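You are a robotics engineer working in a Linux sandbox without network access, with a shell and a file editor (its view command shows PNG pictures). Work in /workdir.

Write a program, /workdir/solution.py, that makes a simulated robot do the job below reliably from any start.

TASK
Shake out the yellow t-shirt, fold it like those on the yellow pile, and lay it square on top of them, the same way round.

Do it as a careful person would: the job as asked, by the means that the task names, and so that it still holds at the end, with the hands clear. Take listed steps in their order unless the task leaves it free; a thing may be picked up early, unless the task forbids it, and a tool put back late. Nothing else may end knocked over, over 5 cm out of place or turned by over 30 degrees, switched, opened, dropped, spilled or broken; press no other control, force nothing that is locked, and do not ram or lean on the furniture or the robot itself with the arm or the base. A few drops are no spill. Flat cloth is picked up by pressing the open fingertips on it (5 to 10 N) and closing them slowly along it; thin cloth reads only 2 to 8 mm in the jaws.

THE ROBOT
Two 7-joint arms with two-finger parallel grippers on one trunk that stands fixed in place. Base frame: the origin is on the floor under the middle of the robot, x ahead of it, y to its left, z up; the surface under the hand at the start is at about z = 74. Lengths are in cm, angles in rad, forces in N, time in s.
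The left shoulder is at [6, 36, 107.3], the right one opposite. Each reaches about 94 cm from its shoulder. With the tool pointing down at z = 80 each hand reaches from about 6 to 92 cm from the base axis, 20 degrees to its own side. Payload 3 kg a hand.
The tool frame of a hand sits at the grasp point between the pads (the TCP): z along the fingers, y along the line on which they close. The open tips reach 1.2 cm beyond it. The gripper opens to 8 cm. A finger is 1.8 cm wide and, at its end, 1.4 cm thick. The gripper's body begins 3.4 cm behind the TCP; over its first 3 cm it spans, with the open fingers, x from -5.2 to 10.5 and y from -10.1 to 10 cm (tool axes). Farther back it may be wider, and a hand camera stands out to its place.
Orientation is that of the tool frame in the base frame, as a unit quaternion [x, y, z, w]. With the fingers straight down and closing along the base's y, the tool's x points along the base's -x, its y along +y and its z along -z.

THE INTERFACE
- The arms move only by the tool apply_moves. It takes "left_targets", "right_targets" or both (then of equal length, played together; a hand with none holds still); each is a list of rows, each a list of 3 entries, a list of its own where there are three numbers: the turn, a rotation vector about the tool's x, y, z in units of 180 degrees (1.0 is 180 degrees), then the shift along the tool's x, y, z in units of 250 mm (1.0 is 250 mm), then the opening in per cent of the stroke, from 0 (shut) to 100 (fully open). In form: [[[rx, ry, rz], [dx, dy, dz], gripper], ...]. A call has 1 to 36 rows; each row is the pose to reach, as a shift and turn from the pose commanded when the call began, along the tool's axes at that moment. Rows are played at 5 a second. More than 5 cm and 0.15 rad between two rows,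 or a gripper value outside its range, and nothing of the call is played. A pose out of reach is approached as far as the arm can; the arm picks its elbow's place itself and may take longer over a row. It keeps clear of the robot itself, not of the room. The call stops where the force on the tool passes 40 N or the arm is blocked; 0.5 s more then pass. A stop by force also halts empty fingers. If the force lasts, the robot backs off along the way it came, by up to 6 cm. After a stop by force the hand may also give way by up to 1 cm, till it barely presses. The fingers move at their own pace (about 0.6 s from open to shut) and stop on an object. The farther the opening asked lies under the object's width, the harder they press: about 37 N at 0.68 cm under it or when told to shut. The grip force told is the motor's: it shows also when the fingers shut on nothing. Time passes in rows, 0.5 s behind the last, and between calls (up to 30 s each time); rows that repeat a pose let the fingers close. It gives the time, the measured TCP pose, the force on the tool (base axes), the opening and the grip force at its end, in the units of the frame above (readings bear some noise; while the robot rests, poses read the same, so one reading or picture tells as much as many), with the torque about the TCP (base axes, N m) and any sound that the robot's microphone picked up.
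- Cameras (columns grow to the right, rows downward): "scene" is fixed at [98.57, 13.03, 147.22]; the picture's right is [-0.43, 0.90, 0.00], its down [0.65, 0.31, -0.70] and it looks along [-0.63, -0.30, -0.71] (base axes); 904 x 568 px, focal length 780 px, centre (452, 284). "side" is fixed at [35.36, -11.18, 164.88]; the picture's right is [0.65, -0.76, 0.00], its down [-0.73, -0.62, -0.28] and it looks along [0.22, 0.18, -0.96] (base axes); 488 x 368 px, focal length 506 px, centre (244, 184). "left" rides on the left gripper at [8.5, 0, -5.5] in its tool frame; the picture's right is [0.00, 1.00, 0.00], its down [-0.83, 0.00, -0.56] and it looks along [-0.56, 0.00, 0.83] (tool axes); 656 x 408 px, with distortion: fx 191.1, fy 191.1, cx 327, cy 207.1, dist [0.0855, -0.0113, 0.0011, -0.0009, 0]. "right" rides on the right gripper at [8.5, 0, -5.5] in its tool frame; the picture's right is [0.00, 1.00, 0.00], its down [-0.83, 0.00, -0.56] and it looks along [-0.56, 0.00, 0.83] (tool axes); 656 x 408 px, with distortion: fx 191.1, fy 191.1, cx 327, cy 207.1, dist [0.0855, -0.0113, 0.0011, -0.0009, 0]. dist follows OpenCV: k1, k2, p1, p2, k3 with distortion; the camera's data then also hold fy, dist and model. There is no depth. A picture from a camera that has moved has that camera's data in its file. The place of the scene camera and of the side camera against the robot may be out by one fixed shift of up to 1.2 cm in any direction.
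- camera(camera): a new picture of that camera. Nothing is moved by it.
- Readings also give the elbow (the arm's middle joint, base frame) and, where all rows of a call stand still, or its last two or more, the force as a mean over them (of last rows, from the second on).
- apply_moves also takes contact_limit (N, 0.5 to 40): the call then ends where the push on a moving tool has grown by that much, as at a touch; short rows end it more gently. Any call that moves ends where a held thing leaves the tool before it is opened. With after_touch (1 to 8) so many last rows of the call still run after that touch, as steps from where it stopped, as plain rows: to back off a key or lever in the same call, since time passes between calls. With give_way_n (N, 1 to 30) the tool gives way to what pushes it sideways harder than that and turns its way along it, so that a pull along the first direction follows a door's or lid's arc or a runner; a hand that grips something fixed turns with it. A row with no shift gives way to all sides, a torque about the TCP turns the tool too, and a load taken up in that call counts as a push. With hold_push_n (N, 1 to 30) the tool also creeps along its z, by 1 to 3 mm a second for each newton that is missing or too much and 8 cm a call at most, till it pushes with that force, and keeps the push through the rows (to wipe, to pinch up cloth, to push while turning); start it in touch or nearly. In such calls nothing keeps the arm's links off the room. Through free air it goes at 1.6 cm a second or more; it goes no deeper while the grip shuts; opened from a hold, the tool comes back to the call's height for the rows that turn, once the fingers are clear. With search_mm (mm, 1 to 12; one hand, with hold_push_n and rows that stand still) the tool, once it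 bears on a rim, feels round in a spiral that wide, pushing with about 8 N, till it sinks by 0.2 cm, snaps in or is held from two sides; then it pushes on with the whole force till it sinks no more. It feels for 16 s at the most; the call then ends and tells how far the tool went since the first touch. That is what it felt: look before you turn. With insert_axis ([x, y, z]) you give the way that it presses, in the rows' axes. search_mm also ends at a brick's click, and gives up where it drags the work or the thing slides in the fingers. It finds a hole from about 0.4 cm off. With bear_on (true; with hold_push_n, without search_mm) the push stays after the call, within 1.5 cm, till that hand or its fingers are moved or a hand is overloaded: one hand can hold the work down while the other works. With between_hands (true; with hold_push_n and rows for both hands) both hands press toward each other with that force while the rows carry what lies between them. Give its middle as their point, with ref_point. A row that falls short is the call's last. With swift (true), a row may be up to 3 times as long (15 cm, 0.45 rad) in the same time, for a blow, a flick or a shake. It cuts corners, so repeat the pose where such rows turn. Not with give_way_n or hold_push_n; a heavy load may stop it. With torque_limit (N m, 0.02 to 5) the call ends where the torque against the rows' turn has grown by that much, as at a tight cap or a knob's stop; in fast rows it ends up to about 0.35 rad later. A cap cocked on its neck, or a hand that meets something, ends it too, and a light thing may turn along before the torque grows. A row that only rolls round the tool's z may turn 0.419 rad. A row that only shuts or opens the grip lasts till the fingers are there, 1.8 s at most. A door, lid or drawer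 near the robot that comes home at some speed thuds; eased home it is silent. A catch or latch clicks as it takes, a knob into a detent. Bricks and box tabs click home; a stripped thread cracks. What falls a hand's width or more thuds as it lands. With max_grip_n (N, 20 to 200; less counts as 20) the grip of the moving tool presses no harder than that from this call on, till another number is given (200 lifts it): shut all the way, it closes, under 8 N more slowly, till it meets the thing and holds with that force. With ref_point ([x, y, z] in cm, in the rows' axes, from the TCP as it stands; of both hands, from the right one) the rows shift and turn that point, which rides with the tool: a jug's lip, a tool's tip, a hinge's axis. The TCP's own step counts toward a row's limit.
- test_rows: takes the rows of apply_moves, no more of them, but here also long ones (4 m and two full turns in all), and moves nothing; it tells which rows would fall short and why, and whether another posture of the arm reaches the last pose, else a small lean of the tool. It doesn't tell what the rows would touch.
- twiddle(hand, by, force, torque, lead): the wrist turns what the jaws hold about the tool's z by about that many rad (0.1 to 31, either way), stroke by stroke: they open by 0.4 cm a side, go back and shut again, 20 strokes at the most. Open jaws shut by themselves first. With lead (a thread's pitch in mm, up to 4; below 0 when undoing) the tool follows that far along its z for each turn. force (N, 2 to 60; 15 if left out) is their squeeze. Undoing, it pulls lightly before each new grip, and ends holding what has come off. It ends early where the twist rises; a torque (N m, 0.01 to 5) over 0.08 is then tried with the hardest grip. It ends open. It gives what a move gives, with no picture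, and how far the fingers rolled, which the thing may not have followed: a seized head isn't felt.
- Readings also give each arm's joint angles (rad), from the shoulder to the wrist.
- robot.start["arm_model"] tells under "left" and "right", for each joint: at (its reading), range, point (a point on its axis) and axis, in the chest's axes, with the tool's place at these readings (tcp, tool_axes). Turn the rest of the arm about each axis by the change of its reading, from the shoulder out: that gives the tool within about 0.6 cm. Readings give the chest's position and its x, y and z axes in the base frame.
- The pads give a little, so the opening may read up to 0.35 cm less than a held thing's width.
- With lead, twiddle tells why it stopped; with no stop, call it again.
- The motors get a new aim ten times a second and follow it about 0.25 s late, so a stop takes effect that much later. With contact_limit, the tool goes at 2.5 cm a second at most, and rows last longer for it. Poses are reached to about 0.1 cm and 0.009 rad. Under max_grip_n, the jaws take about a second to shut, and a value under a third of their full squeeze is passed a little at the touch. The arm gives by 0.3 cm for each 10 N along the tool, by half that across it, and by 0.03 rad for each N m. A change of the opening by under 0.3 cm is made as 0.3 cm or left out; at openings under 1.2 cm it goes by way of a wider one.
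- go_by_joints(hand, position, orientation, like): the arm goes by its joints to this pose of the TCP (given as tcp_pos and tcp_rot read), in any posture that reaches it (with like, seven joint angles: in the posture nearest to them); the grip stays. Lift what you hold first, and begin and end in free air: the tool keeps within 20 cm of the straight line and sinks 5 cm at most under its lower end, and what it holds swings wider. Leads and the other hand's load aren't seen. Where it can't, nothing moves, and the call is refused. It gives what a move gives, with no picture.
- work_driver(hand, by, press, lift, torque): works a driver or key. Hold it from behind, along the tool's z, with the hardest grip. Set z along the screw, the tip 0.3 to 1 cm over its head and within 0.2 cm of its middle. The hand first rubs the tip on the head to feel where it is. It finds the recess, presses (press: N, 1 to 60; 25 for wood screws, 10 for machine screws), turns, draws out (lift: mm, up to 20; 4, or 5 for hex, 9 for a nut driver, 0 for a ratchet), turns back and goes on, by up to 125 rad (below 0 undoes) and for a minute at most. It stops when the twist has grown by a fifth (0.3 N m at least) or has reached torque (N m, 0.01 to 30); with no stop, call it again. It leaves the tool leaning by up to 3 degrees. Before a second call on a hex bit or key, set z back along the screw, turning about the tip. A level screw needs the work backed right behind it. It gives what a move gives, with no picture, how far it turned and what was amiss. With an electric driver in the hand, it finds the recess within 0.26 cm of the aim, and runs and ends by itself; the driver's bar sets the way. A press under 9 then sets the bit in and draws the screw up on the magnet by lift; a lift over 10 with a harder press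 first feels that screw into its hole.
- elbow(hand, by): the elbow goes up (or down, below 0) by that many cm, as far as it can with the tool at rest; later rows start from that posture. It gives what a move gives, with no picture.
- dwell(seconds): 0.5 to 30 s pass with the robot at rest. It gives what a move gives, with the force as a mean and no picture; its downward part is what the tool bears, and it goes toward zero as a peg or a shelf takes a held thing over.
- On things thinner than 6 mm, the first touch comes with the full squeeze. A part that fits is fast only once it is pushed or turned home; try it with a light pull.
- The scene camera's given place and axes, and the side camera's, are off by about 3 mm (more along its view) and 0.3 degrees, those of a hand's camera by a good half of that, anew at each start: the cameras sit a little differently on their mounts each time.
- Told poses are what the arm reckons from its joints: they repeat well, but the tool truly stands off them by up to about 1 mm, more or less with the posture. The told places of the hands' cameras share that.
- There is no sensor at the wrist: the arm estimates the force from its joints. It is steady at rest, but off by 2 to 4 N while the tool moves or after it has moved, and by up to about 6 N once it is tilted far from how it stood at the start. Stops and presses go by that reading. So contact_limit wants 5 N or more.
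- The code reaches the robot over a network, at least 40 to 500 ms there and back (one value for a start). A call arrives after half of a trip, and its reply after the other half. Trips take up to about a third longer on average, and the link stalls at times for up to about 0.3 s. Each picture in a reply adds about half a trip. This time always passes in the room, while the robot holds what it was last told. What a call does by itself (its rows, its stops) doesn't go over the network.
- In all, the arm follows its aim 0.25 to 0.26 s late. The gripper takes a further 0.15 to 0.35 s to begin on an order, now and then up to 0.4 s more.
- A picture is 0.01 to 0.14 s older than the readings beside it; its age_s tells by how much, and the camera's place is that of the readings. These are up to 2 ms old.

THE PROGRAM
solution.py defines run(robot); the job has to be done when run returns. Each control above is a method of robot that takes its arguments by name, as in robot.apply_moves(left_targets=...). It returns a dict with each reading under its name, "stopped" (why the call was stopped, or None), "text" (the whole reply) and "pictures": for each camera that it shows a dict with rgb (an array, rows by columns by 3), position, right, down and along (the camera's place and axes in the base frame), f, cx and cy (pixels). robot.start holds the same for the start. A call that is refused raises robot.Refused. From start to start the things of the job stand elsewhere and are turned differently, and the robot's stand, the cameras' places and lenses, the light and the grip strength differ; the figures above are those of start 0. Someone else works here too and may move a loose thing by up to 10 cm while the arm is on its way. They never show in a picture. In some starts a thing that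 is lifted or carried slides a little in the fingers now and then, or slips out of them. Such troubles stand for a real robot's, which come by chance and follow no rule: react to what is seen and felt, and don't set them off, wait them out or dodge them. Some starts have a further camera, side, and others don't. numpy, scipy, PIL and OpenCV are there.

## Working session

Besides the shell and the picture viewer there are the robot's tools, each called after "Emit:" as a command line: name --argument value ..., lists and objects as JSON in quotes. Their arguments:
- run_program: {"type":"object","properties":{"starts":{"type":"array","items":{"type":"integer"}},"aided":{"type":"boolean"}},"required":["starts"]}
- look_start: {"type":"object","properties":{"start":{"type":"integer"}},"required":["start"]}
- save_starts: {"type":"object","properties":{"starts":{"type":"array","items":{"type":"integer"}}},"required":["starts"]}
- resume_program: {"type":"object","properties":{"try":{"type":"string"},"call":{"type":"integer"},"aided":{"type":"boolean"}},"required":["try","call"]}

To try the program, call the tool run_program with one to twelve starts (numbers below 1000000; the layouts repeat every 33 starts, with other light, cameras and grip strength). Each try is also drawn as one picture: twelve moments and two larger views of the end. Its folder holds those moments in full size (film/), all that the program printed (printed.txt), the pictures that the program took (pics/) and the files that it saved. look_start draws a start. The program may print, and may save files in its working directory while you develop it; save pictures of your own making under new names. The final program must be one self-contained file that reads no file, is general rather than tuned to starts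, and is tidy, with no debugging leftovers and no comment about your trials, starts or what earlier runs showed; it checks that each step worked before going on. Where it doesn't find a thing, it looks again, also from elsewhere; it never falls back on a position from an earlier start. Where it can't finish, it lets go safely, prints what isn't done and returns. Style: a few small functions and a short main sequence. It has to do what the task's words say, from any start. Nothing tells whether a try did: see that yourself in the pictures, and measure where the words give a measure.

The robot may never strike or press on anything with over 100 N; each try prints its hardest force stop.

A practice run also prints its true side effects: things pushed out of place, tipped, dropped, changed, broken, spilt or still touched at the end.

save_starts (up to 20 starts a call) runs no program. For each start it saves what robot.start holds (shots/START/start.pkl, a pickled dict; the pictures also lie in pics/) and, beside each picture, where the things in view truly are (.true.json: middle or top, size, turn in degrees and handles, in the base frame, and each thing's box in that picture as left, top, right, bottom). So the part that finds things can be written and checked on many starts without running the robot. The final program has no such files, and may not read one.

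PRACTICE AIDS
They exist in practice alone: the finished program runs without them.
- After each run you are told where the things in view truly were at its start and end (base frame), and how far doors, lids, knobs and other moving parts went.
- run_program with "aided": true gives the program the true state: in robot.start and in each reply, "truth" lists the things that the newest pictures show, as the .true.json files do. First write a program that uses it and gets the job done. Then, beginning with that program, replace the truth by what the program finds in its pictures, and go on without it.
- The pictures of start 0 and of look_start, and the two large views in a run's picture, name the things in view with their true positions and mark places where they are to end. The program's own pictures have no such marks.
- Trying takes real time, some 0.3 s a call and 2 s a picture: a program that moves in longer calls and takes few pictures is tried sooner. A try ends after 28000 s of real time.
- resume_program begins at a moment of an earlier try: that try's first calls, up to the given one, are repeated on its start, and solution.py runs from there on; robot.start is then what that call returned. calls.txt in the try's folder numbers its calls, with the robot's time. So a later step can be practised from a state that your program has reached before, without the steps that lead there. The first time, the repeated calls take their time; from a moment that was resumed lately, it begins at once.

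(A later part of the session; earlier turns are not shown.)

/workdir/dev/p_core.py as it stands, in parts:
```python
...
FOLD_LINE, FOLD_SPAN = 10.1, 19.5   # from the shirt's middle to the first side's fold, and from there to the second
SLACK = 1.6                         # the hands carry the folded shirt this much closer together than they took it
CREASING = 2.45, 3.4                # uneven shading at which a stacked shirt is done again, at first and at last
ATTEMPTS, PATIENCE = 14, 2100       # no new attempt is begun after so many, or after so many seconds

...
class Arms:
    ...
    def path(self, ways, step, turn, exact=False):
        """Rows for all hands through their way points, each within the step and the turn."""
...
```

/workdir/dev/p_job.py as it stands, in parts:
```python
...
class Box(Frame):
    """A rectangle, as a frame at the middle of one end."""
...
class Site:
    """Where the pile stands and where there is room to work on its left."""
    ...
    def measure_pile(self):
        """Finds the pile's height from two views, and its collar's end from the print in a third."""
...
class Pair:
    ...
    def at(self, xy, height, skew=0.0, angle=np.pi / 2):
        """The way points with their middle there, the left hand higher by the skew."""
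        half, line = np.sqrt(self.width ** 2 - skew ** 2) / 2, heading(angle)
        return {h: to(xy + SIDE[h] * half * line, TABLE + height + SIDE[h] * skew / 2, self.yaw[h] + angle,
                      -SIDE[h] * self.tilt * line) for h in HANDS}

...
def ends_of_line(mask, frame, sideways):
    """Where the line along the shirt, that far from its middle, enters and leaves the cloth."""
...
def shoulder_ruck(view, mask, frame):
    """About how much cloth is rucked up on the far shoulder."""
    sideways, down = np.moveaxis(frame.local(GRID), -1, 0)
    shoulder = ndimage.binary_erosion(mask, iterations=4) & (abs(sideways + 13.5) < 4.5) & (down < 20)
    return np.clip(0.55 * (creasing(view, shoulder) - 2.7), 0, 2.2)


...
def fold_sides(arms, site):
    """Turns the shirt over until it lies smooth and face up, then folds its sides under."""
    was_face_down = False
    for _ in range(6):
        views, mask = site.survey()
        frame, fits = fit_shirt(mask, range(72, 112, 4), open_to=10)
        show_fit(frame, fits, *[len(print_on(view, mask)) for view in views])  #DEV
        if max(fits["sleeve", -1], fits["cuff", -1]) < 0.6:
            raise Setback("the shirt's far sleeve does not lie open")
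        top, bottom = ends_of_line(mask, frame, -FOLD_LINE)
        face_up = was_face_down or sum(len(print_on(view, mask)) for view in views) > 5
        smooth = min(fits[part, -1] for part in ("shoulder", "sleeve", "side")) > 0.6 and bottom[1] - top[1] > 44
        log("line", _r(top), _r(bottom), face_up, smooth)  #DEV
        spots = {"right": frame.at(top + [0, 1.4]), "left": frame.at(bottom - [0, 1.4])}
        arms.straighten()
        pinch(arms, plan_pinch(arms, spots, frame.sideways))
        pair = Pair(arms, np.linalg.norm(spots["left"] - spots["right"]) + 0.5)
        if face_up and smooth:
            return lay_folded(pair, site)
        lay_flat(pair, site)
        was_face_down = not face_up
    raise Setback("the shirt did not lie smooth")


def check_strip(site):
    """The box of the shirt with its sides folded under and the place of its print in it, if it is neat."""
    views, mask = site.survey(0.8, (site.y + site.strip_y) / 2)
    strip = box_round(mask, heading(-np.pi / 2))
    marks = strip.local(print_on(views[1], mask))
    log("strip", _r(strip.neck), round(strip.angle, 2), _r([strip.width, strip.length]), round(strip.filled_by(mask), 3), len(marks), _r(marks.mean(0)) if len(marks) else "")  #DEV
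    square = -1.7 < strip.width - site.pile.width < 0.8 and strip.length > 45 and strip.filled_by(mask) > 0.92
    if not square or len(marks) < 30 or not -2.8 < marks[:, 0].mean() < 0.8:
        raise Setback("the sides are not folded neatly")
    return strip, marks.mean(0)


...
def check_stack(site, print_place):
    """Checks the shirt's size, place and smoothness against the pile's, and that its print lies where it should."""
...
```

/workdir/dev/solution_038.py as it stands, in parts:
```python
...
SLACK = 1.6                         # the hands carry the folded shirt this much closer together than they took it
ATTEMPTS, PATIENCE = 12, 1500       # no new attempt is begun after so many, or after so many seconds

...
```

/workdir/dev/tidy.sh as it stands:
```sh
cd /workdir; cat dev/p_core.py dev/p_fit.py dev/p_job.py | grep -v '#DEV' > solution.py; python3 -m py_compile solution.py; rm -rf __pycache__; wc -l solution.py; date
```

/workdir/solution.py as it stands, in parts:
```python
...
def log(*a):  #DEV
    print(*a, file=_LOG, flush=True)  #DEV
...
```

Emit:
run_program --starts '[1,2,5,8,12,13,14,16,20,24,28,29]' --aided true

```text
start 1: the program ran to its end; ended at 241 s after 101 calls; force stops 0; side effects: none; picture: runs/039_start1/film.png
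truly, at the start (base frame, cm): yellow t-shirt middle [67.5, 12.6, 77.0], its own corners (two of the hem, then the upper outer ends) [[59.4, 12.2, 74.2], [67.3, 9.5, 74.5], [68.9, 4.0, 74.1], [59.5, 19.4, 74.1]], the middle of its top edge [77.6, 13.2, 74.9], 18% lying open; folded yellow t-shirt middle [56.0, -33.3, 77.1], turned -89.0 degrees; folded yellow t-shirt middle [56.8, -32.8, 75.0], turned -91.0 degrees
truly, at the end (base frame, cm): yellow t-shirt middle [53.3, 5.7, 74.9], its own corners (two of the hem, then the upper outer ends) [[62.0, 29.9, 74.6], [48.5, 29.1, 74.2], [59.7, -0.3, 74.1], [48.9, -7.9, 75.8]], the middle of its top edge [52.7, -17.1, 74.4], 51% lying open

start 2: the program ran to its end; ended at 327 s after 130 calls; force stops 0; side effects: none; picture: runs/039_start2/film.png
truly, at the start (base frame, cm): yellow t-shirt middle [63.8, 0.1, 77.0], its own corners (two of the hem, then the upper outer ends) [[55.9, -1.2, 74.2], [64.0, -3.0, 74.5], [66.3, -8.2, 74.1], [55.1, 5.9, 74.1]], the middle of its top edge [73.8, 2.0, 74.9], 17% lying open; potted nerve plant middle [39.0, 46.5, 77.3], turned -90.0 degrees; folded yellow t-shirt middle [56.0, -43.3, 77.1], turned -89.0 degrees; glasshouse roof middle [49.0, 54.0, 77.3], turned -90.0 degrees; folded yellow t-shirt middle [56.8, -42.8, 75.0], turned -91.0 degrees; eaves frame middle [63.0, 54.0, 74.5], turned -90.0 degrees; potted moss middle [39.0, 54.0, 76.5], turned -90.0 degrees
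truly, at the end (base frame, cm): yellow t-shirt middle [48.1, 4.5, 74.7], its own corners (two of the hem, then the upper outer ends) [[37.6, 29.3, 75.3], [57.2, 27.0, 74.2], [68.1, -4.0, 74.7], [53.1, -6.4, 75.3]], the middle of its top edge [44.0, -16.8, 74.2], 64% lying open

start 5: the program ran to its end; ended at 248 s after 99 calls; force stops 0; side effects: none; picture: runs/039_start5/film.png
truly, at the start (base frame, cm): yellow t-shirt middle [50.1, 12.8, 77.0], its own corners (two of the hem, then the upper outer ends) [[42.3, 14.7, 74.2], [49.1, 9.9, 74.5], [49.2, 4.2, 74.1], [44.3, 21.6, 74.1]], the middle of its top edge [60.1, 10.7, 74.9], 18% lying open; folded yellow t-shirt middle [46.0, -28.3, 77.1], turned -89.0 degrees; folded yellow t-shirt middle [46.8, -27.8, 75.0], turned -91.0 degrees; potted nerve plant middle [29.0, 61.5, 77.3], turned -90.0 degrees; glasshouse roof middle [39.0, 69.0, 77.3], turned -90.0 degrees; potted moss middle [29.0, 69.0, 76.5], turned -90.0 degrees; eaves frame middle [53.0, 69.0, 74.5], turned -90.0 degrees
truly, at the end (base frame, cm): yellow t-shirt middle [53.1, 10.5, 74.8], its own corners (two of the hem, then the upper outer ends) [[61.2, 35.3, 74.6], [45.0, 34.6, 74.2], [57.1, 4.5, 74.1], [50.7, -1.6, 75.1]], the middle of its top edge [51.9, -12.1, 74.2], 56% lying open

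start 8: the program ran to its end; ended at 313 s after 110 calls; force stops 0; side effects: none; picture: runs/039_start8/film.png
truly, at the start (base frame, cm): yellow t-shirt middle [58.6, -3.2, 77.0], its own corners (two of the hem, then the upper outer ends) [[50.8, -1.2, 74.2], [57.5, -6.1, 74.5], [57.5, -11.8, 74.1], [53.0, 5.6, 74.1]], the middle of its top edge [68.5, -5.6, 74.9], 18% lying open; folded yellow t-shirt middle [56.0, -43.3, 77.1], turned -89.0 degrees; folded yellow t-shirt middle [56.8, -42.8, 75.0], turned -91.0 degrees; glasshouse roof middle [49.0, 54.0, 77.3], turned -90.0 degrees; eaves frame middle [63.0, 54.0, 74.5], turned -90.0 degrees
truly, at the end (base frame, cm): yellow t-shirt middle [43.6, 2.8, 75.4], its own corners (two of the hem, then the upper outer ends) [[44.0, 22.0, 76.6], [47.3, 22.4, 74.2], [53.9, -9.2, 74.2], [41.3, -10.6, 77.2]], the middle of its top edge [43.1, -16.6, 74.2], 39% lying open

start 12: the program ran to its end; ended at 270 s after 99 calls; force stops 0; side effects: none; picture: runs/039_start12/film.png
truly, at the start (base frame, cm): yellow t-shirt middle [58.0, 14.1, 77.0], its own corners (two of the hem, then the upper outer ends) [[50.0, 13.5, 74.2], [57.8, 11.0, 74.5], [59.5, 5.6, 74.1], [49.9, 20.8, 74.1]], the middle of its top edge [68.1, 14.9, 74.9], 18% lying open; folded yellow t-shirt middle [51.0, -28.3, 77.1], turned -89.0 degrees; folded yellow t-shirt middle [51.8, -27.8, 75.0], turned -91.0 degrees; potted nerve plant middle [34.0, 61.5, 77.3], turned -90.0 degrees
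truly, at the end (base frame, cm): yellow t-shirt middle [53.8, 10.7, 74.7], its own corners (two of the hem, then the upper outer ends) [[59.0, 35.0, 74.5], [47.1, 35.2, 74.2], [59.2, 2.7, 74.1], [49.7, -2.3, 75.0]], the middle of its top edge [52.7, -12.0, 74.2], 55% lying open; folded yellow t-shirt middle [51.0, -28.3, 77.1], turned -89.0 degrees

start 13: the program ran to its end; ended at 179 s after 75 calls; force stops 1, the hardest at 40 N; side effects: none; picture: runs/039_start13/film.png
truly, at the start (base frame, cm): yellow t-shirt middle [64.5, 18.8, 77.0], its own corners (two of the hem, then the upper outer ends) [[56.6, 19.9, 74.2], [63.8, 15.8, 74.5], [64.4, 10.1, 74.1], [58.0, 27.0, 74.1]], the middle of its top edge [74.7, 17.5, 74.9], 18% lying open; potted nerve plant middle [39.0, 61.5, 77.3], turned -90.0 degrees; glasshouse roof middle [49.0, 69.0, 77.3], turned -90.0 degrees; potted moss middle [39.0, 69.0, 76.5], turned -90.0 degrees; folded yellow t-shirt middle [56.0, -28.3, 77.1], turned -89.0 degrees
truly, at the end (base frame, cm): yellow t-shirt middle [47.7, 13.9, 74.7], its own corners (two of the hem, then the upper outer ends) [[55.9, 36.8, 75.2], [36.0, 38.7, 76.2], [48.7, 6.7, 75.6], [72.1, -0.4, 74.1]], the middle of its top edge [43.8, -6.5, 74.2], 65% lying open

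start 14: the program ran to its end; ended at 239 s after 99 calls; force stops 0; side effects: none; picture: runs/039_start14/film.png
truly, at the start (base frame, cm): yellow t-shirt middle [60.1, 22.7, 77.0], its own corners (two of the hem, then the upper outer ends) [[52.7, 25.9, 74.2], [58.6, 20.0, 74.5], [57.7, 14.4, 74.1], [56.0, 32.3, 74.1]], the middle of its top edge [69.5, 18.8, 74.9], 18% lying open; folded yellow t-shirt middle [56.0, -23.3, 77.1], turned -89.0 degrees; folded yellow t-shirt middle [56.8, -22.8, 75.0], turned -91.0 degrees; potted nerve plant middle [39.0, 66.5, 77.3], turned -90.0 degrees
truly, at the end (base frame, cm): yellow t-shirt middle [54.2, 14.9, 74.7], its own corners (two of the hem, then the upper outer ends) [[58.1, 39.6, 74.9], [48.7, 40.1, 74.2], [60.0, 6.1, 74.1], [50.8, 2.6, 74.9]], the middle of its top edge [52.7, -7.4, 74.2], 52% lying open; folded yellow t-shirt middle [56.0, -23.3, 77.1], turned -89.0 degrees

start 16: the program ran to its end; ended at 360 s after 136 calls; force stops 1, the hardest at 40 N; side effects: none; picture: runs/039_start16/film.png
truly, at the start (base frame, cm): yellow t-shirt middle [56.7, 20.8, 77.0], its own corners (two of the hem, then the upper outer ends) [[50.4, 25.8, 74.2], [54.5, 18.6, 74.5], [52.1, 13.5, 74.1], [55.2, 31.2, 74.1]], the middle of its top edge [64.7, 14.6, 74.9], 18% lying open; folded yellow t-shirt middle [51.0, -18.3, 77.1], turned -89.0 degrees; folded yellow t-shirt middle [51.8, -17.8, 75.0], turned -91.0 degrees; potted nerve plant middle [34.0, 71.5, 77.3], turned -90.0 degrees
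truly, at the end (base frame, cm): yellow t-shirt middle [53.5, 19.8, 74.7], its own corners (two of the hem, then the upper outer ends) [[58.4, 44.8, 74.9], [47.2, 44.6, 74.2], [57.7, 10.6, 74.2], [52.0, 7.7, 75.0]], the middle of its top edge [52.5, -2.2, 74.2], 57% lying open; folded yellow t-shirt middle [51.0, -18.3, 77.1], turned -89.0 degrees

start 20: the program ran to its end; ended at 291 s after 100 calls; force stops 0; side effects: none; picture: runs/039_start20/film.png
truly, at the start (base frame, cm): yellow t-shirt middle [57.9, 0.2, 77.0], its own corners (two of the hem, then the upper outer ends) [[50.7, 3.7, 74.2], [56.3, -2.4, 74.5], [55.1, -8.0, 74.1], [54.2, 10.0, 74.1]], the middle of its top edge [67.2, -4.1, 74.9], 17% lying open; folded yellow t-shirt middle [51.0, -48.3, 77.1], turned -89.0 degrees; folded yellow t-shirt middle [51.9, -47.8, 75.0], turned -91.0 degrees; potted nerve plant middle [34.0, 41.5, 77.3], turned -90.0 degrees
truly, at the end (base frame, cm): yellow t-shirt middle [53.6, -1.1, 74.9], its own corners (two of the hem, then the upper outer ends) [[62.8, 23.9, 76.1], [46.0, 23.7, 75.0], [53.4, -7.2, 74.1], [49.1, -13.8, 74.3]], the middle of its top edge [53.5, -23.8, 74.2], 54% lying open

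start 24: the program ran to its end; ended at 300 s after 119 calls; force stops 0; side effects: none; picture: runs/039_start24/film.png
truly, at the start (base frame, cm): yellow t-shirt middle [64.1, 21.4, 77.0], its own corners (two of the hem, then the upper outer ends) [[56.1, 20.5, 74.2], [64.1, 18.4, 74.5], [66.1, 13.0, 74.1], [55.7, 27.7, 74.1]], the middle of its top edge [74.2, 22.7, 74.9], 18% lying open; folded yellow t-shirt middle [61.0, -23.3, 77.1], turned -89.0 degrees; folded yellow t-shirt middle [61.8, -22.8, 75.0], turned -91.0 degrees; potted nerve plant middle [44.0, 66.5, 77.3], turned -90.0 degrees
truly, at the end (base frame, cm): yellow t-shirt middle [53.5, 15.1, 74.6], its own corners (two of the hem, then the upper outer ends) [[58.1, 40.4, 74.5], [47.6, 39.9, 74.2], [58.2, 5.0, 74.1], [48.3, 2.4, 75.0]], the middle of its top edge [54.3, -7.0, 74.2], 55% lying open

start 28: the program ran to its end; ended at 271 s after 100 calls; force stops 0; side effects: none; picture: runs/039_start28/film.png
truly, at the start (base frame, cm): yellow t-shirt middle [59.3, 0.5, 77.0], its own corners (two of the hem, then the upper outer ends) [[51.5, 2.4, 74.2], [58.2, -2.4, 74.5], [58.2, -8.1, 74.1], [53.7, 9.3, 74.1]], the middle of its top edge [69.3, -1.9, 74.9], 18% lying open; folded yellow t-shirt middle [51.0, -38.3, 77.1], turned -89.0 degrees; folded yellow t-shirt middle [51.8, -37.8, 75.0], turned -91.0 degrees
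truly, at the end (base frame, cm): yellow t-shirt middle [53.9, 6.0, 74.8], its own corners (two of the hem, then the upper outer ends) [[59.1, 31.1, 74.5], [50.2, 27.5, 74.9], [59.9, -3.0, 74.1], [51.0, -6.2, 74.6]], the middle of its top edge [52.0, -16.3, 74.2], 52% lying open

start 29: the program ran to its end; ended at 327 s after 122 calls; force stops 0; side effects: none; picture: runs/039_start29/film.png
truly, at the start (base frame, cm): yellow t-shirt middle [63.4, -0.9, 77.0], its own corners (two of the hem, then the upper outer ends) [[55.4, 0.1, 74.2], [62.6, -3.9, 74.5], [63.3, -9.5, 74.1], [56.7, 7.2, 74.1]], the middle of its top edge [73.5, -2.1, 74.9], 17% lying open; folded yellow t-shirt middle [56.0, -38.3, 77.1], turned -89.0 degrees; folded yellow t-shirt middle [56.8, -37.8, 75.0], turned -91.0 degrees; potted nerve plant middle [39.0, 51.5, 77.3], turned -90.0 degrees; glasshouse roof middle [49.0, 59.0, 77.3], turned -90.0 degrees; potted moss middle [39.0, 59.0, 76.5], turned -90.0 degrees; eaves frame middle [63.0, 59.0, 74.5], turned -90.0 degrees
truly, at the end (base frame, cm): yellow t-shirt middle [53.5, 6.7, 74.9], its own corners (two of the hem, then the upper outer ends) [[61.2, 31.1, 74.5], [45.5, 30.3, 74.2], [56.6, 0.9, 74.1], [51.0, -6.1, 74.4]], the middle of its top edge [53.0, -15.7, 74.2], 53% lying open
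```

```bash
cd /workdir; cp dev/solution_038.py solution.py; for d in runs/039_*; do echo "== $d"; grep -hE '^(EXP|strip|SETBACK)' $d/log.txt | sed 's/^EXP //; s/True/T/; s/False/F/; s/ line / L/' | cut -c1-90 | paste -sd'|'; done; python3 - <<'E'
import glob,re,collections,numpy as np
T=collections.defaultdict(list)
for d in sorted(glob.glob('/workdir/runs/039_*')):
    E=[l.split() for l in open(d+'/log.txt') if l.startswith('EXP')]
    for a,b in zip(E,E[1:]):
        if int(b[1])==int(a[1])+1: T[a[7]].append((float(a[3]),float(b[3])))
for k in T: print(k,len(T[k]),np.mean(T[k],0).round(2),' '.join(f'{a}>{b}' for a,b in sorted(T[k])))
E
```

```text
== runs/039_start1
0 wr 2.8 up F L10.1  35.6|1 wr 2.8 down T L11.3  43.7|2 wr 3.6 up T L9.2  45.3|3 wr 7.2 down F L9.2  46.0|4 wr 8.9 up T L12.3 FOLD 44.9|strip [53.5, -17.1] 1.58 [19.1, 47.7] 0.943 457 [-0.7, 15.7]
== runs/039_start12
0 wr 2.9 up T L11.3  44.0|1 wr 2.8 down T L11.3  45.0|2 wr 5.9 up T L10.1  46.2|3 wr 5.1 down T L9.2  46.2|4 wr 5.7 up T L11.7 FOLD 45.7|strip [53.8, -11.9] 1.57 [20.8, 47.3] 0.954 484 [-1.2, 14.9]
== runs/039_start13
SETBACK sleeve
== runs/039_start14
0 wr 3.2 up F L10.1  43.8|1 wr 2.8 down T L11.3  44.7|2 wr 4.7 up T L9.2  46.7|3 wr 4.4 down T L9.2  46.5|4 wr 5.9 up T L11.9 FOLD 45.2|strip [54.3, -7.6] 1.59 [20.0, 47.3] 0.955 480 [-1.4, 14.3]
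== runs/039_start16
SETBACK the shirt does not lie open|0 wr 3.3 up T L11.3  43.9|1 wr 2.6 down T L11.3  45.4|2 wr 4.2 up T L10.1  46.4|3 wr 3.4 down T L9.2  46.2|4 wr 6.0 up T L11.9 FOLD 44.6|strip [53.5, -1.9] 1.57 [21.8, 46.8] 0.962 411 [-1.2, 13.3]
== runs/039_start2
0 wr 2.7 up F L11.3  40.9|1 wr 4.9 down F L11.3  41.4|2 wr 4.0 up F L10.1  41.6|3 wr 6.1 down F L9.2  44.8|4 wr 5.3 up F L11.3  42.7|5 wr 7.6 down F L9.2  44.8|6 wr 4.6 up F L9.2  44.0|7 wr 4.7 down T L9.2  45.4|SETBACK sleeve
== runs/039_start20
0 wr 2.8 up F L10.1  40.6|1 wr 2.7 down T L11.3  44.5|2 wr 2.5 up T L9.2  46.9|3 wr 6.0 down F L9.2  45.5|4 wr 8.0 up T L12.3 FOLD 44.6|strip [54.1, -23.2] 1.57 [21.0, 47.4] 0.957 392 [-4.0, 13.6]
== runs/039_start24
0 wr 3.0 up T L10.1  44.8|1 wr 3.0 down T L11.3  45.0|2 wr 2.8 up T L9.2  46.2|3 wr 4.1 down T L9.2  46.2|4 wr 4.0 up T L11.3  46.1|5 wr 4.0 down T L9.2  45.9|6 wr 4.3 up T L11.0 FOLD 46.2|strip [54.0, -6.8] 1.6 [20.7, 47.4] 0.97 488 [-1.7, 14.3]
== runs/039_start28
0 wr 2.2 up T L10.1  44.3|1 wr 5.1 down T L11.3  44.9|2 wr 4.2 up T L9.2  46.5|3 wr 3.7 down T L9.2  45.9|4 wr 7.2 up T L12.3 FOLD 45.2|strip [54.1, -15.9] 1.59 [20.3, 46.9] 0.952 425 [-0.5, 14.1]
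== runs/039_start29
0 wr 2.9 up F L10.1  40.8|1 wr 5.5 down F L11.3  40.6|2 wr 4.6 up F L9.2  43.4|3 wr 7.4 down F L9.2  43.4|4 wr 8.0 up F L11.3  42.8|5 wr 4.5 down F L9.2  41.4|6 wr 6.4 up T L12.1 FOLD 43.8|strip [54.3, -15.4] 1.57 [20.3, 46.3] 0.957 416 [-1.5, 14.6]
== runs/039_start5
0 wr 3.1 up F L11.3  41.1|1 wr 5.2 down F L11.3  42.7|2 wr 5.2 up T L10.1  44.3|3 wr 5.4 down F L9.2  45.1|4 wr 9.9 up T L12.3 FOLD 44.6|strip [53.6, -11.7] 1.57 [21.6, 47.0] 0.955 450 [-0.6, 15.4]
== runs/039_start8
0 wr 2.6 up F L11.3  40.4|1 wr 3.1 down F L11.3  43.6|2 wr 3.1 up F L10.1  41.4|3 wr 6.6 down F L9.2  42.5|4 wr 7.6 up F L11.3  42.1|5 wr 7.2 down F L9.2  45.2|SETBACK sleeve
10.1 11 [3.57 4.41] 2.2>5.1 2.8>2.7 2.8>2.8 2.9>5.5 3.0>3.0 3.1>6.6 3.2>2.8 4.0>6.1 4.2>3.4 5.2>5.4 5.9>5.1
11.3 20 [4.   4.34] 2.6>3.1 2.6>4.2 2.7>2.5 2.7>4.9 2.8>3.6 2.8>4.7 2.8>5.9 2.9>2.8 3.0>2.8 3.1>3.1 3.1>5.2 3.3>2.6 4.0>4.0 4.9>4.0 5.1>4.2 5.2>5.2 5.3>7.6 5.5>4.6 7.6>7.2 8.0>4.5
9.2 21 [4.88 6.16] 2.5>6.0 2.8>4.1 3.4>6.0 3.6>7.2 3.7>7.2 4.0>4.3 4.1>4.0 4.2>3.7 4.4>5.9 4.5>6.4 4.6>4.7 4.6>7.4 4.7>4.4 5.1>5.7 5.4>9.9 6.0>8.0 6.1>5.3 6.6>7.6 7.2>8.9 7.4>8.0 7.6>4.6
```

```bash
cd /workdir && for b in 031 032 035 037 039; do for d in runs/${b}_*; do grep -oE 't=[0-9.]+ w=[0-9]+' $d/log.txt | tail -1 | sed 's/t=//; s/ w=/ /' | awk '{printf "%d:%.1f ", $1, $2/$1}'; done; echo " <- $b"; done; grep -oE 't=[0-9.]+ w=[0-9]+' runs/039_start16/log.txt | awk 'NR%12==0' | paste -sd' '; for d in runs/038_* runs/039_*; do echo -n "$(basename $d):$(stat -c %y $d/calls.txt | cut -c12-16) "; done; uptime; nproc
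```

```text
293:5.9 239:6.2 481:6.3 518:6.1 491:6.3 235:6.8 536:6.0 250:6.0 640:5.1 190:7.0 532:5.9 272:6.3  <- 031
196:8.6 182:8.8 235:8.4 278:7.8 467:6.8 239:7.5 241:7.7 492:7.1 551:6.7 924:5.6 555:6.6 434:7.1  <- 032
297:6.1 1473:5.6 1736:5.3 172:7.9 485:6.9 927:5.6 440:5.6 209:7.0 1122:5.8 759:6.3 504:6.7 234:6.9  <- 035
777:5.6 183:8.8 241:7.9 204:8.2 227:8.5 665:6.0 265:7.1 215:8.0 223:8.4 289:6.9 562:6.1 214:8.4  <- 037
240:11.6 268:11.1 178:12.5 238:12.0 359:10.3 326:11.0 289:11.1 299:11.4 270:11.1 326:10.6 247:11.4 311:10.4  <- 039
t=38.9 w=325 t=75.5 w=831 t=120.7 w=1444 t=157.5 w=1758 t=194.5 w=2328 t=247.2 w=2794 t=293.8 w=3281 t=334.2 w=3554
038_start167:00:00 038_start170:00:00 038_start172:00:00 038_start173:00:00 038_start174:00:00 038_start178:00:00 038_start181:00:00 038_start182:00:00 038_start183:00:00 038_start186:00:00 038_start187:00:00 038_start192:00:00 039_start1:00:00 039_start12:00:00 039_start13:00:00 039_start14:00:00 039_start16:00:00 039_start2:00:00 039_start20:00:00 039_start24:00:00 039_start28:00:00 039_start29:00:00 039_start5:00:00 039_start8:00:00  18:04:24 up 19:50,  0 users,  load average: 0.05, 0.03, 0.00
2
```

```bash
cd /workdir && python3 - <<'E'
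p='dev/p_job.py'; s=open(p).read()
def rep(a,b):
    global s
    assert s.count(a)==1,(a,s.count(a)); s=s.replace(a,b)
rep('''        spots = {"right": frame.at(top + [0, 1.4])''','''        top = ends_of_line(mask, frame, -FOLD_LINE - shoulder_ruck(views[1], mask, frame))[0]
        spots = {"right": frame.at(top + [0, 1.4])''')
rep('-1.7 < strip.width','-2 < strip.width')
rep('"""About how much cloth is rucked up on the far shoulder."""','"""About how much cloth is rucked up on the far shoulder; the hand has to take it that much farther out."""')
open(p,'w').write(s)
p='dev/p_core.py'; s=open(p).read()
rep('CREASING = 2.45, 3.4 ','CREASING = 2.35, 3.4 ')
rep('ATTEMPTS, PATIENCE = 14, 2100 ','ATTEMPTS, PATIENCE = 12, 1500 ')
open(p,'w').write(s)
E
sh dev/tidy.sh; diff dev/solution_038.py solution.py; awk 'length>120' solution.py; python3 dev/offline.py 0 17; cat > /tmp/t48.py <<'E'
import sys,glob,os,json,pickle; os.chdir('/tmp')
exec(open('/workdir/solution.py').read())
def load(f):
    p={k:(np.array(v) if isinstance(v,list) else v) for k,v in json.load(open(f[:-3]+'json')).items() if k!='truth'}
    p['rgb']=cv2.imread(f)[...,::-1].copy(); return p
class A:
    reply={'t':220}
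    def look_from(s,poses): return [s.q.pop(0)]
    def straighten(s): pass
for st,n in [(170,144),(172,118),(183,119),(187,95),(178,344)]:
    d=f'/workdir/runs/038_start{st}/pics/'; fs=sorted(glob.glob(d+'*_right.png'))[1:]
    site=Site.__new__(Site); site.arms=A(); site.slid=True; site.pile=Box(load(fs[3])['position'][:2]+[6.5,0],np.pi,20,23)
    site.arms.q=[load(f) for f in fs[1:4]]; site.measure_pile(); site.arms.q=[load(d+f'{n:03d}_right.png')]
    try: check_stack(site,np.array([-1,14.2])); print(st,'ok')
    except Setback as e: print(st,e)
class Stop(Exception): pass
def plan_pinch(arms,spots,*a): raise Stop({h:np.round(v,1) for h,v in spots.items()})
for n in (322,400,480):
    d='/workdir/runs/038_start186/pics/'; ps=[load([f for f in (d+f'{n-k:03d}_left.png' for k in (1,2)) if os.path.exists(f)][0]),load(d+f'{n:03d}_right.png')]
    site.edge=31; site.near=38; site.y=7; site.home=np.array([56,-43.]); site.pile=Box(site.home,np.pi,20,23); site.arms.look_from=lambda poses:ps; site.arms.pose={}
    try: fold_sides(site.arms,site)
    except Stop as e: print(n,e)
E
python3 /tmp/t48.py
```

```text
957 solution.py
31a32
> CREASING = 2.35, 3.4                # uneven shading at which a stacked shirt is done again, at first and at last
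469,473c470,471
< def creasing(view, mask):
<     """How unevenly the plain cloth is shaded, as a share of its brightness."""
<     marked = np.zeros(MAP_SHAPE, bool)
<     marked[tuple(to_cell(print_on(view, mask)).T)] = True
<     plain = ndimage.binary_erosion(mask, iterations=7) & ~ndimage.binary_dilation(marked, iterations=3)
---
> def creasing(view, plain):
>     """How unevenly the cloth is shaded within that mask, in per cent of its brightness."""
477c475
<     return np.sqrt(np.mean((fine - broad) ** 2))
---
>     return 100 * np.sqrt(np.mean((fine - broad) ** 2))
554c552
<         self.pile, self.creasing = box_round(mask, places(mask).mean(0) - marks.mean(0)), creasing(view, mask)
---
>         self.pile = box_round(mask, places(mask).mean(0) - marks.mean(0))
733a732,738
> def shoulder_ruck(view, mask, frame):
>     """About how much cloth is rucked up on the far shoulder; the hand has to take it that much farther out."""
>     sideways, down = np.moveaxis(frame.local(GRID), -1, 0)
>     shoulder = ndimage.binary_erosion(mask, iterations=4) & (abs(sideways + 13.5) < 4.5) & (down < 20)
>     return np.clip(0.55 * (creasing(view, shoulder) - 2.7), 0, 2.2)
> 
> 
756a762
>         top = ends_of_line(mask, frame, -FOLD_LINE - shoulder_ruck(views[1], mask, frame))[0]
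773c779
<     square = -1.7 < strip.width - site.pile.width < 0.8 and strip.length > 45 and strip.filled_by(mask) > 0.92
---
>     square = -2 < strip.width - site.pile.width < 0.8 and strip.length > 45 and strip.filled_by(mask) > 0.92
837a844,852
> def plain_chest(mask, marks, pile):
>     """The top of the folded shirt without its rim, its print, its collar and its fold."""
>     box, marked = box_round(mask, -pile.down), np.zeros(MAP_SHAPE, bool)
>     marked[tuple(to_cell(marks).T)] = True
>     sideways, down = np.moveaxis(box.local(GRID), -1, 0)
>     chest = ndimage.binary_erosion(mask, iterations=6) & (np.hypot(sideways, down) > 8.5) & (down < box.length - 5)
>     return chest & ~ndimage.binary_dilation(marked, iterations=2)
> 
> 
846c861
<     if creasing(view, mask) > max(0.0345, 1.25 * site.creasing):
---
>     if creasing(view, plain_chest(mask, marks, pile)) > np.interp(site.arms.reply["t"], (0, PATIENCE), CREASING):
0 d=6.1 sy=7 sh y2.4 L0.00 slid6.2 lift:o0.0,g1.9,y1.0 t=152
17 d=20.8 sy=27 sh y2.7 L0.60 slid21.5 lift:o0.0,g-3.6,y0.6 t=192
170 the shirt lies creased on the pile
172 ok
183 the shirt lies creased on the pile
187 ok
178 ok
322 {'right': array([ 55.7, -12.4]), 'left': array([55.4, 28.9])}
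400 {'right': array([ 54.6, -11.6]), 'left': array([54.3, 28.6])}
480 {'right': array([ 54.1, -14. ]), 'left': array([54.4, 28.7])}
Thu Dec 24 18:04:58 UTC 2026
```

Emit:
run_program --starts '[201,202,208,210,213,217,222,223,226,227,229,230]' --aided false

```text
start 201: the program ran to its end; ended at 297 s after 137 calls; force stops 0; side effects: none; picture: runs/040_start201/film.png
truly, at the start (base frame, cm): yellow t-shirt middle [66.5, -9.5, 77.0], its own corners (two of the hem, then the upper outer ends) [[59.3, -6.0, 74.2], [64.9, -12.1, 74.5], [63.7, -17.7, 74.1], [62.8, 0.3, 74.1]], the middle of its top edge [75.8, -13.8, 74.9], 18% lying open; potted nerve plant middle [44.0, 41.5, 77.3], turned -90.0 degrees; folded yellow t-shirt middle [61.0, -48.3, 77.1], turned -89.0 degrees; folded yellow t-shirt middle [61.8, -47.8, 75.0], turned -91.0 degrees; glasshouse roof middle [54.0, 49.0, 77.3], turned -90.0 degrees; potted moss middle [44.0, 49.0, 76.5], turned -90.0 degrees
truly, at the end (base frame, cm): yellow t-shirt middle [60.0, -50.1, 79.6], its own corners (two of the hem, then the upper outer ends) [[71.3, -43.6, 78.3], [69.6, -54.9, 79.4], [64.5, -49.9, 78.9], [65.3, -52.0, 80.4]], the middle of its top edge [72.1, -51.0, 78.3], 28% lying open; potted nerve plant middle [44.0, 41.5, 77.3], turned -90.0 degrees; potted moss middle [44.0, 49.0, 76.5], turned -90.0 degrees; glasshouse roof middle [54.0, 49.0, 77.3], turned -90.0 degrees; folded yellow t-shirt middle [61.1, -48.5, 77.1], turned -88.0 degrees; folded yellow t-shirt middle [62.0, -48.8, 75.0], turned -89.0 degrees

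start 202: the program ran to its end; ended at 878 s after 352 calls; force stops 1, the hardest at 40 N; side effects: none; picture: runs/040_start202/film.png
truly, at the start (base frame, cm): yellow t-shirt middle [59.9, 27.8, 77.0], its own corners (two of the hem, then the upper outer ends) [[51.9, 28.8, 74.2], [59.1, 24.8, 74.5], [59.8, 19.1, 74.1], [53.2, 35.9, 74.1]], the middle of its top edge [70.0, 26.7, 74.9], 17% lying open; folded yellow t-shirt middle [51.0, -18.3, 77.1], turned -89.0 degrees; folded yellow t-shirt middle [51.8, -17.8, 75.0], turned -91.0 degrees; potted nerve plant middle [34.0, 71.5, 77.3], turned -90.0 degrees
truly, at the end (base frame, cm): yellow t-shirt middle [49.6, -19.0, 79.4], its own corners (two of the hem, then the upper outer ends) [[60.9, -10.6, 78.3], [59.6, -28.6, 78.6], [56.6, -22.7, 79.2], [53.2, -22.9, 80.1]], the middle of its top edge [62.2, -19.1, 78.3], 29% lying open; potted nerve plant middle [34.0, 71.5, 77.3], turned -90.0 degrees; glasshouse roof middle [44.0, 79.0, 77.3], turned -90.0 degrees; little tamper middle [45.3, -61.9, 74.7], turned -180.0 degrees; potted moss middle [34.0, 79.0, 76.5], turned -90.0 degrees; little spade middle [40.7, -63.4, 74.7], turned -180.0 degrees; little brush middle [36.1, -63.6, 74.7], turned -180.0 degrees; little dibber middle [49.9, -62.5, 74.7], turned -180.0 degrees; little rake middle [31.5, -62.9, 74.7], turned -180.0 degrees; tool block middle [60.5, -61.5, 76.0], turned -90.0 degrees; eaves frame middle [58.0, 79.0, 74.5], turned -90.0 degrees

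start 208: the program ran to its end; ended at 599 s after 232 calls; force stops 1, the hardest at 40 N; side effects: none; picture: runs/040_start208/film.png
truly, at the start (base frame, cm): yellow t-shirt middle [53.3, -5.0, 77.0], its own corners (two of the hem, then the upper outer ends) [[46.1, -1.4, 74.2], [51.7, -7.6, 74.5], [50.5, -13.1, 74.1], [49.7, 4.9, 74.1]], the middle of its top edge [62.5, -9.4, 74.9], 18% lying open; folded yellow t-shirt middle [46.0, -43.3, 77.1], turned -89.0 degrees; folded yellow t-shirt middle [46.8, -42.8, 75.0], turned -91.0 degrees
truly, at the end (base frame, cm): yellow t-shirt middle [44.4, -43.7, 79.6], its own corners (two of the hem, then the upper outer ends) [[54.1, -39.9, 78.6], [55.6, -47.9, 79.0], [49.1, -42.0, 80.0], [50.5, -46.3, 80.6]], the middle of its top edge [56.4, -44.3, 78.4], 28% lying open; folded yellow t-shirt middle [46.0, -43.3, 77.1], turned -89.0 degrees; glasshouse roof middle [39.0, 54.0, 77.3], turned -90.0 degrees; potted nerve plant middle [29.0, 46.5, 77.3], turned -90.0 degrees; potted moss middle [29.0, 54.0, 76.5], turned -90.0 degrees; folded yellow t-shirt middle [46.8, -42.8, 75.0], turned -91.0 degrees; eaves frame middle [53.0, 54.0, 74.5], turned -90.0 degrees

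start 210: the program ran to its end; ended at 461 s after 197 calls; force stops 1, the hardest at 40 N; side effects: none; picture: runs/040_start210/film.png
truly, at the start (base frame, cm): yellow t-shirt middle [58.0, 14.0, 77.0], its own corners (two of the hem, then the upper outer ends) [[50.0, 13.5, 74.2], [57.8, 11.0, 74.5], [59.5, 5.5, 74.1], [49.9, 20.8, 74.1]], the middle of its top edge [68.1, 14.8, 74.9], 18% lying open; folded yellow t-shirt middle [51.0, -28.3, 77.1], turned -89.0 degrees; folded yellow t-shirt middle [51.8, -27.8, 75.0], turned -91.0 degrees; potted nerve plant middle [34.0, 61.5, 77.3], turned -90.0 degrees; glasshouse roof middle [44.0, 69.0, 77.3], turned -90.0 degrees
truly, at the end (base frame, cm): yellow t-shirt middle [49.9, -28.6, 79.5], its own corners (two of the hem, then the upper outer ends) [[60.4, -24.2, 78.7], [61.1, -33.2, 78.6], [55.4, -27.6, 79.3], [54.9, -33.7, 81.2]], the middle of its top edge [62.2, -28.7, 78.3], 26% lying open; potted nerve plant middle [34.0, 61.5, 77.3], turned -90.0 degrees; glasshouse roof middle [44.0, 69.0, 77.3], turned -90.0 degrees; potted moss middle [34.0, 69.0, 76.5], turned -90.0 degrees; folded yellow t-shirt middle [51.0, -28.3, 77.1], turned -89.0 degrees; folded yellow t-shirt middle [51.8, -27.8, 75.0], turned -91.0 degrees; eaves frame middle [58.0, 69.0, 74.5], turned -90.0 degrees; little tamper middle [45.3, -71.9, 74.7], turned -180.0 degrees

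start 213: the program ran to its end; ended at 222 s after 101 calls; force stops 0; side effects: none; picture: runs/040_start213/film.png
truly, at the start (base frame, cm): yellow t-shirt middle [61.6, 8.9, 77.0], its own corners (two of the hem, then the upper outer ends) [[53.9, 11.3, 74.2], [60.4, 6.1, 74.5], [60.1, 0.4, 74.1], [56.4, 18.0, 74.1]], the middle of its top edge [71.4, 6.1, 74.9], 18% lying open; folded yellow t-shirt middle [61.0, -38.3, 77.1], turned -89.0 degrees; folded yellow t-shirt middle [61.8, -37.8, 75.0], turned -91.0 degrees; potted nerve plant middle [44.0, 51.5, 77.3], turned -90.0 degrees; potted moss middle [44.0, 59.0, 76.5], turned -90.0 degrees; glasshouse roof middle [54.0, 59.0, 77.3], turned -90.0 degrees
truly, at the end (base frame, cm): yellow t-shirt middle [59.6, -38.1, 79.7], its own corners (two of the hem, then the upper outer ends) [[70.1, -33.4, 79.3], [69.3, -40.4, 79.5], [65.4, -39.6, 80.2], [66.5, -40.7, 81.8]], the middle of its top edge [71.0, -39.2, 78.3], 26% lying open; potted nerve plant middle [44.0, 51.5, 77.3], turned -90.0 degrees; potted moss middle [44.0, 59.0, 76.5], turned -90.0 degrees; glasshouse roof middle [54.0, 59.0, 77.3], turned -90.0 degrees; folded yellow t-shirt middle [60.9, -38.0, 77.1], turned -89.0 degrees; folded yellow t-shirt middle [61.9, -38.0, 75.0], turned -90.0 degrees

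start 217: the program ran to its end; ended at 302 s after 123 calls; force stops 0; side effects: none; picture: runs/040_start217/film.png
truly, at the start (base frame, cm): yellow t-shirt middle [56.0, -7.3, 77.0], its own corners (two of the hem, then the upper outer ends) [[48.0, -6.4, 74.2], [55.2, -10.3, 74.5], [56.0, -16.0, 74.1], [49.2, 0.7, 74.1]], the middle of its top edge [66.1, -8.3, 74.9], 18% lying open; folded yellow t-shirt middle [51.0, -48.3, 77.1], turned -89.0 degrees; folded yellow t-shirt middle [51.9, -47.8, 75.0], turned -91.0 degrees
truly, at the end (base frame, cm): yellow t-shirt middle [49.1, -49.4, 79.5], its own corners (two of the hem, then the upper outer ends) [[60.7, -41.7, 79.3], [60.3, -55.9, 79.4], [49.4, -48.1, 78.6], [54.5, -52.6, 79.0]], the middle of its top edge [62.0, -50.0, 78.9], 29% lying open; glasshouse roof middle [44.0, 49.0, 77.3], turned -90.0 degrees; folded yellow t-shirt middle [50.4, -48.1, 77.1], turned -89.0 degrees; potted nerve plant middle [34.0, 41.5, 77.3], turned -90.0 degrees; potted moss middle [34.0, 49.0, 76.5], turned -90.0 degrees; folded yellow t-shirt middle [51.5, -48.5, 75.0], turned -90.0 degrees; eaves frame middle [58.0, 49.0, 74.5], turned -90.0 degrees

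start 222: the program ran to its end; ended at 232 s after 98 calls; force stops 0; side effects: none; picture: runs/040_start222/film.png
truly, at the start (base frame, cm): yellow t-shirt middle [64.1, 21.4, 77.0], its own corners (two of the hem, then the upper outer ends) [[56.1, 20.5, 74.2], [64.1, 18.3, 74.5], [66.1, 13.0, 74.1], [55.7, 27.7, 74.1]], the middle of its top edge [74.2, 22.7, 74.9], 18% lying open; folded yellow t-shirt middle [61.0, -23.3, 77.1], turned -89.0 degrees; folded yellow t-shirt middle [61.8, -22.8, 75.0], turned -91.0 degrees; potted nerve plant middle [44.0, 66.5, 77.3], turned -90.0 degrees
truly, at the end (base frame, cm): yellow t-shirt middle [59.9, -23.8, 79.7], its own corners (two of the hem, then the upper outer ends) [[70.7, -18.6, 78.6], [69.5, -29.0, 80.4], [65.8, -29.4, 80.2], [64.4, -28.5, 81.7]], the middle of its top edge [72.2, -22.4, 78.5], 27% lying open; potted nerve plant middle [44.0, 66.5, 77.3], turned -90.0 degrees; potted moss middle [44.0, 74.0, 76.5], turned -90.0 degrees; glasshouse roof middle [54.0, 74.0, 77.3], turned -90.0 degrees; little rake middle [41.5, -67.9, 74.7], turned -180.0 degrees; little brush middle [46.1, -68.6, 74.7], turned -180.0 degrees; little tamper middle [55.3, -66.9, 74.7], turned -180.0 degrees; little spade middle [50.7, -68.4, 74.7], turned -180.0 degrees

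start 223: the program ran to its end; ended at 1310 s after 591 calls; force stops 2, the hardest at 40 N; side effects: none; picture: runs/040_start223/film.png
truly, at the start (base frame, cm): yellow t-shirt middle [66.0, -3.0, 77.0], its own corners (two of the hem, then the upper outer ends) [[58.6, 0.0, 74.2], [64.6, -5.7, 74.5], [63.8, -11.3, 74.1], [61.6, 6.6, 74.1]], the middle of its top edge [75.5, -6.6, 74.9], 18% lying open; potted nerve plant middle [49.0, 46.5, 77.3], turned -90.0 degrees; folded yellow t-shirt middle [66.0, -43.3, 77.1], turned -89.0 degrees; folded yellow t-shirt middle [66.8, -42.8, 75.0], turned -91.0 degrees; potted moss middle [49.0, 54.0, 76.5], turned -90.0 degrees; glasshouse roof middle [59.0, 54.0, 77.3], turned -90.0 degrees
truly, at the end (base frame, cm): yellow t-shirt middle [66.9, -44.0, 79.6], its own corners (two of the hem, then the upper outer ends) [[78.7, -38.8, 78.3], [77.1, -49.6, 80.2], [73.4, -46.5, 79.7], [69.5, -47.8, 80.4]], the middle of its top edge [78.3, -42.2, 78.8], 28% lying open; potted nerve plant middle [49.0, 46.5, 77.3], turned -90.0 degrees; potted moss middle [49.0, 54.0, 76.5], turned -90.0 degrees; glasshouse roof middle [59.0, 54.0, 77.3], turned -90.0 degrees; folded yellow t-shirt middle [67.9, -42.9, 77.1], turned -88.0 degrees

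start 226: the program ran to its end; ended at 695 s after 271 calls; force stops 1, the hardest at 40 N; side effects: none; picture: runs/040_start226/film.png
truly, at the start (base frame, cm): yellow t-shirt middle [59.3, 0.5, 77.0], its own corners (two of the hem, then the upper outer ends) [[51.5, 2.4, 74.2], [58.2, -2.4, 74.5], [58.2, -8.1, 74.1], [53.7, 9.3, 74.1]], the middle of its top edge [69.3, -1.9, 74.9], 18% lying open; folded yellow t-shirt middle [51.0, -38.3, 77.1], turned -89.0 degrees; folded yellow t-shirt middle [51.8, -37.8, 75.0], turned -91.0 degrees; eaves frame middle [58.0, 59.0, 74.5], turned -90.0 degrees; glasshouse roof middle [44.0, 59.0, 77.3], turned -90.0 degrees
truly, at the end (base frame, cm): yellow t-shirt middle [49.4, -38.8, 79.6], its own corners (two of the hem, then the upper outer ends) [[60.6, -32.7, 78.5], [59.6, -42.6, 78.7], [55.3, -39.9, 80.1], [54.8, -41.7, 81.6]], the middle of its top edge [61.6, -40.5, 78.3], 28% lying open; potted nerve plant middle [34.0, 51.5, 77.3], turned -90.0 degrees; glasshouse roof middle [44.0, 59.0, 77.3], turned -90.0 degrees; potted moss middle [34.0, 59.0, 76.5], turned -90.0 degrees; folded yellow t-shirt middle [51.0, -38.3, 77.1], turned -89.0 degrees; folded yellow t-shirt middle [51.8, -37.8, 75.0], turned -91.0 degrees; eaves frame middle [58.0, 59.0, 74.5], turned -90.0 degrees

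start 227: the program ran to its end; ended at 275 s after 112 calls; force stops 0; side effects: none; picture: runs/040_start227/film.png
truly, at the start (base frame, cm): yellow t-shirt middle [63.4, -0.9, 77.0], its own corners (two of the hem, then the upper outer ends) [[55.4, 0.1, 74.2], [62.6, -3.9, 74.5], [63.3, -9.5, 74.1], [56.7, 7.2, 74.1]], the middle of its top edge [73.5, -2.1, 74.9], 17% lying open; folded yellow t-shirt middle [56.0, -38.3, 77.1], turned -89.0 degrees; folded yellow t-shirt middle [56.8, -37.8, 75.0], turned -91.0 degrees; potted nerve plant middle [39.0, 51.5, 77.3], turned -90.0 degrees
truly, at the end (base frame, cm): yellow t-shirt middle [54.6, -37.1, 79.6], its own corners (two of the hem, then the upper outer ends) [[64.3, -34.2, 78.8], [65.4, -42.3, 79.4], [59.5, -35.1, 78.8], [58.6, -40.8, 80.7]], the middle of its top edge [66.1, -36.2, 78.4], 26% lying open; potted nerve plant middle [39.0, 51.5, 77.3], turned -90.0 degrees; potted moss middle [39.0, 59.0, 76.5], turned -90.0 degrees; glasshouse roof middle [49.0, 59.0, 77.3], turned -90.0 degrees; folded yellow t-shirt middle [55.8, -37.2, 77.1], turned -88.0 degrees; folded yellow t-shirt middle [56.7, -37.1, 75.0], turned -90.0 degrees; eaves frame middle [63.0, 59.0, 74.5], turned -90.0 degrees

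start 229: the program ran to its end; ended at 956 s after 384 calls; force stops 0; side effects: none; picture: runs/040_start229/film.png
truly, at the start (base frame, cm): yellow t-shirt middle [64.6, 14.6, 77.0], its own corners (two of the hem, then the upper outer ends) [[57.0, 17.0, 74.2], [63.4, 11.8, 74.5], [63.0, 6.1, 74.1], [59.5, 23.8, 74.1]], the middle of its top edge [74.4, 11.7, 74.9], 18% lying open; folded yellow t-shirt middle [56.0, -23.3, 77.1], turned -89.0 degrees; folded yellow t-shirt middle [56.8, -22.8, 75.0], turned -91.0 degrees; potted nerve plant middle [39.0, 66.5, 77.3], turned -90.0 degrees; glasshouse roof middle [49.0, 74.0, 77.3], turned -90.0 degrees; potted moss middle [39.0, 74.0, 76.5], turned -90.0 degrees; eaves frame middle [63.0, 74.0, 74.5], turned -90.0 degrees
truly, at the end (base frame, cm): yellow t-shirt middle [55.2, -23.3, 79.6], its own corners (two of the hem, then the upper outer ends) [[65.8, -17.9, 79.1], [65.9, -29.9, 79.0], [61.9, -25.0, 79.5], [59.6, -26.1, 80.8]], the middle of its top edge [67.0, -23.3, 78.3], 28% lying open; potted nerve plant middle [39.0, 66.5, 77.3], turned -90.0 degrees; potted moss middle [39.0, 74.0, 76.5], turned -90.0 degrees; glasshouse roof middle [49.0, 74.0, 77.3], turned -90.0 degrees; little tamper middle [50.3, -66.9, 74.7], turned -180.0 degrees; little brush middle [41.1, -68.6, 74.7], turned -180.0 degrees; little rake middle [36.5, -67.9, 74.7], turned -180.0 degrees; little spade middle [45.7, -68.4, 74.7], turned -180.0 degrees

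start 230: the program ran to its end; ended at 461 s after 176 calls; force stops 0; side effects: none; picture: runs/040_start230/film.png
truly, at the start (base frame, cm): yellow t-shirt middle [61.3, -4.1, 77.0], its own corners (two of the hem, then the upper outer ends) [[54.2, -0.4, 74.2], [59.6, -6.6, 74.5], [58.3, -12.2, 74.1], [57.9, 5.8, 74.1]], the middle of its top edge [70.5, -8.6, 74.9], 18% lying open; folded yellow t-shirt middle [56.0, -43.3, 77.1], turned -89.0 degrees; folded yellow t-shirt middle [56.8, -42.8, 75.0], turned -91.0 degrees; potted nerve plant middle [39.0, 46.5, 77.3], turned -90.0 degrees; glasshouse roof middle [49.0, 54.0, 77.3], turned -90.0 degrees
truly, at the end (base frame, cm): yellow t-shirt middle [55.0, -44.3, 79.8], its own corners (two of the hem, then the upper outer ends) [[65.2, -39.2, 78.3], [61.8, -46.0, 81.0], [60.6, -42.8, 79.5], [60.2, -49.6, 81.3]], the middle of its top edge [67.4, -43.9, 78.3], 26% lying open; potted nerve plant middle [39.0, 46.5, 77.3], turned -90.0 degrees; potted moss middle [39.0, 54.0, 76.5], turned -90.0 degrees; glasshouse roof middle [49.0, 54.0, 77.3], turned -90.0 degrees; folded yellow t-shirt middle [55.6, -43.5, 77.1], turned -89.0 degrees; folded yellow t-shirt middle [56.5, -43.8, 75.0], turned -90.0 degrees; eaves frame middle [63.0, 54.0, 74.5], turned -90.0 degrees
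```

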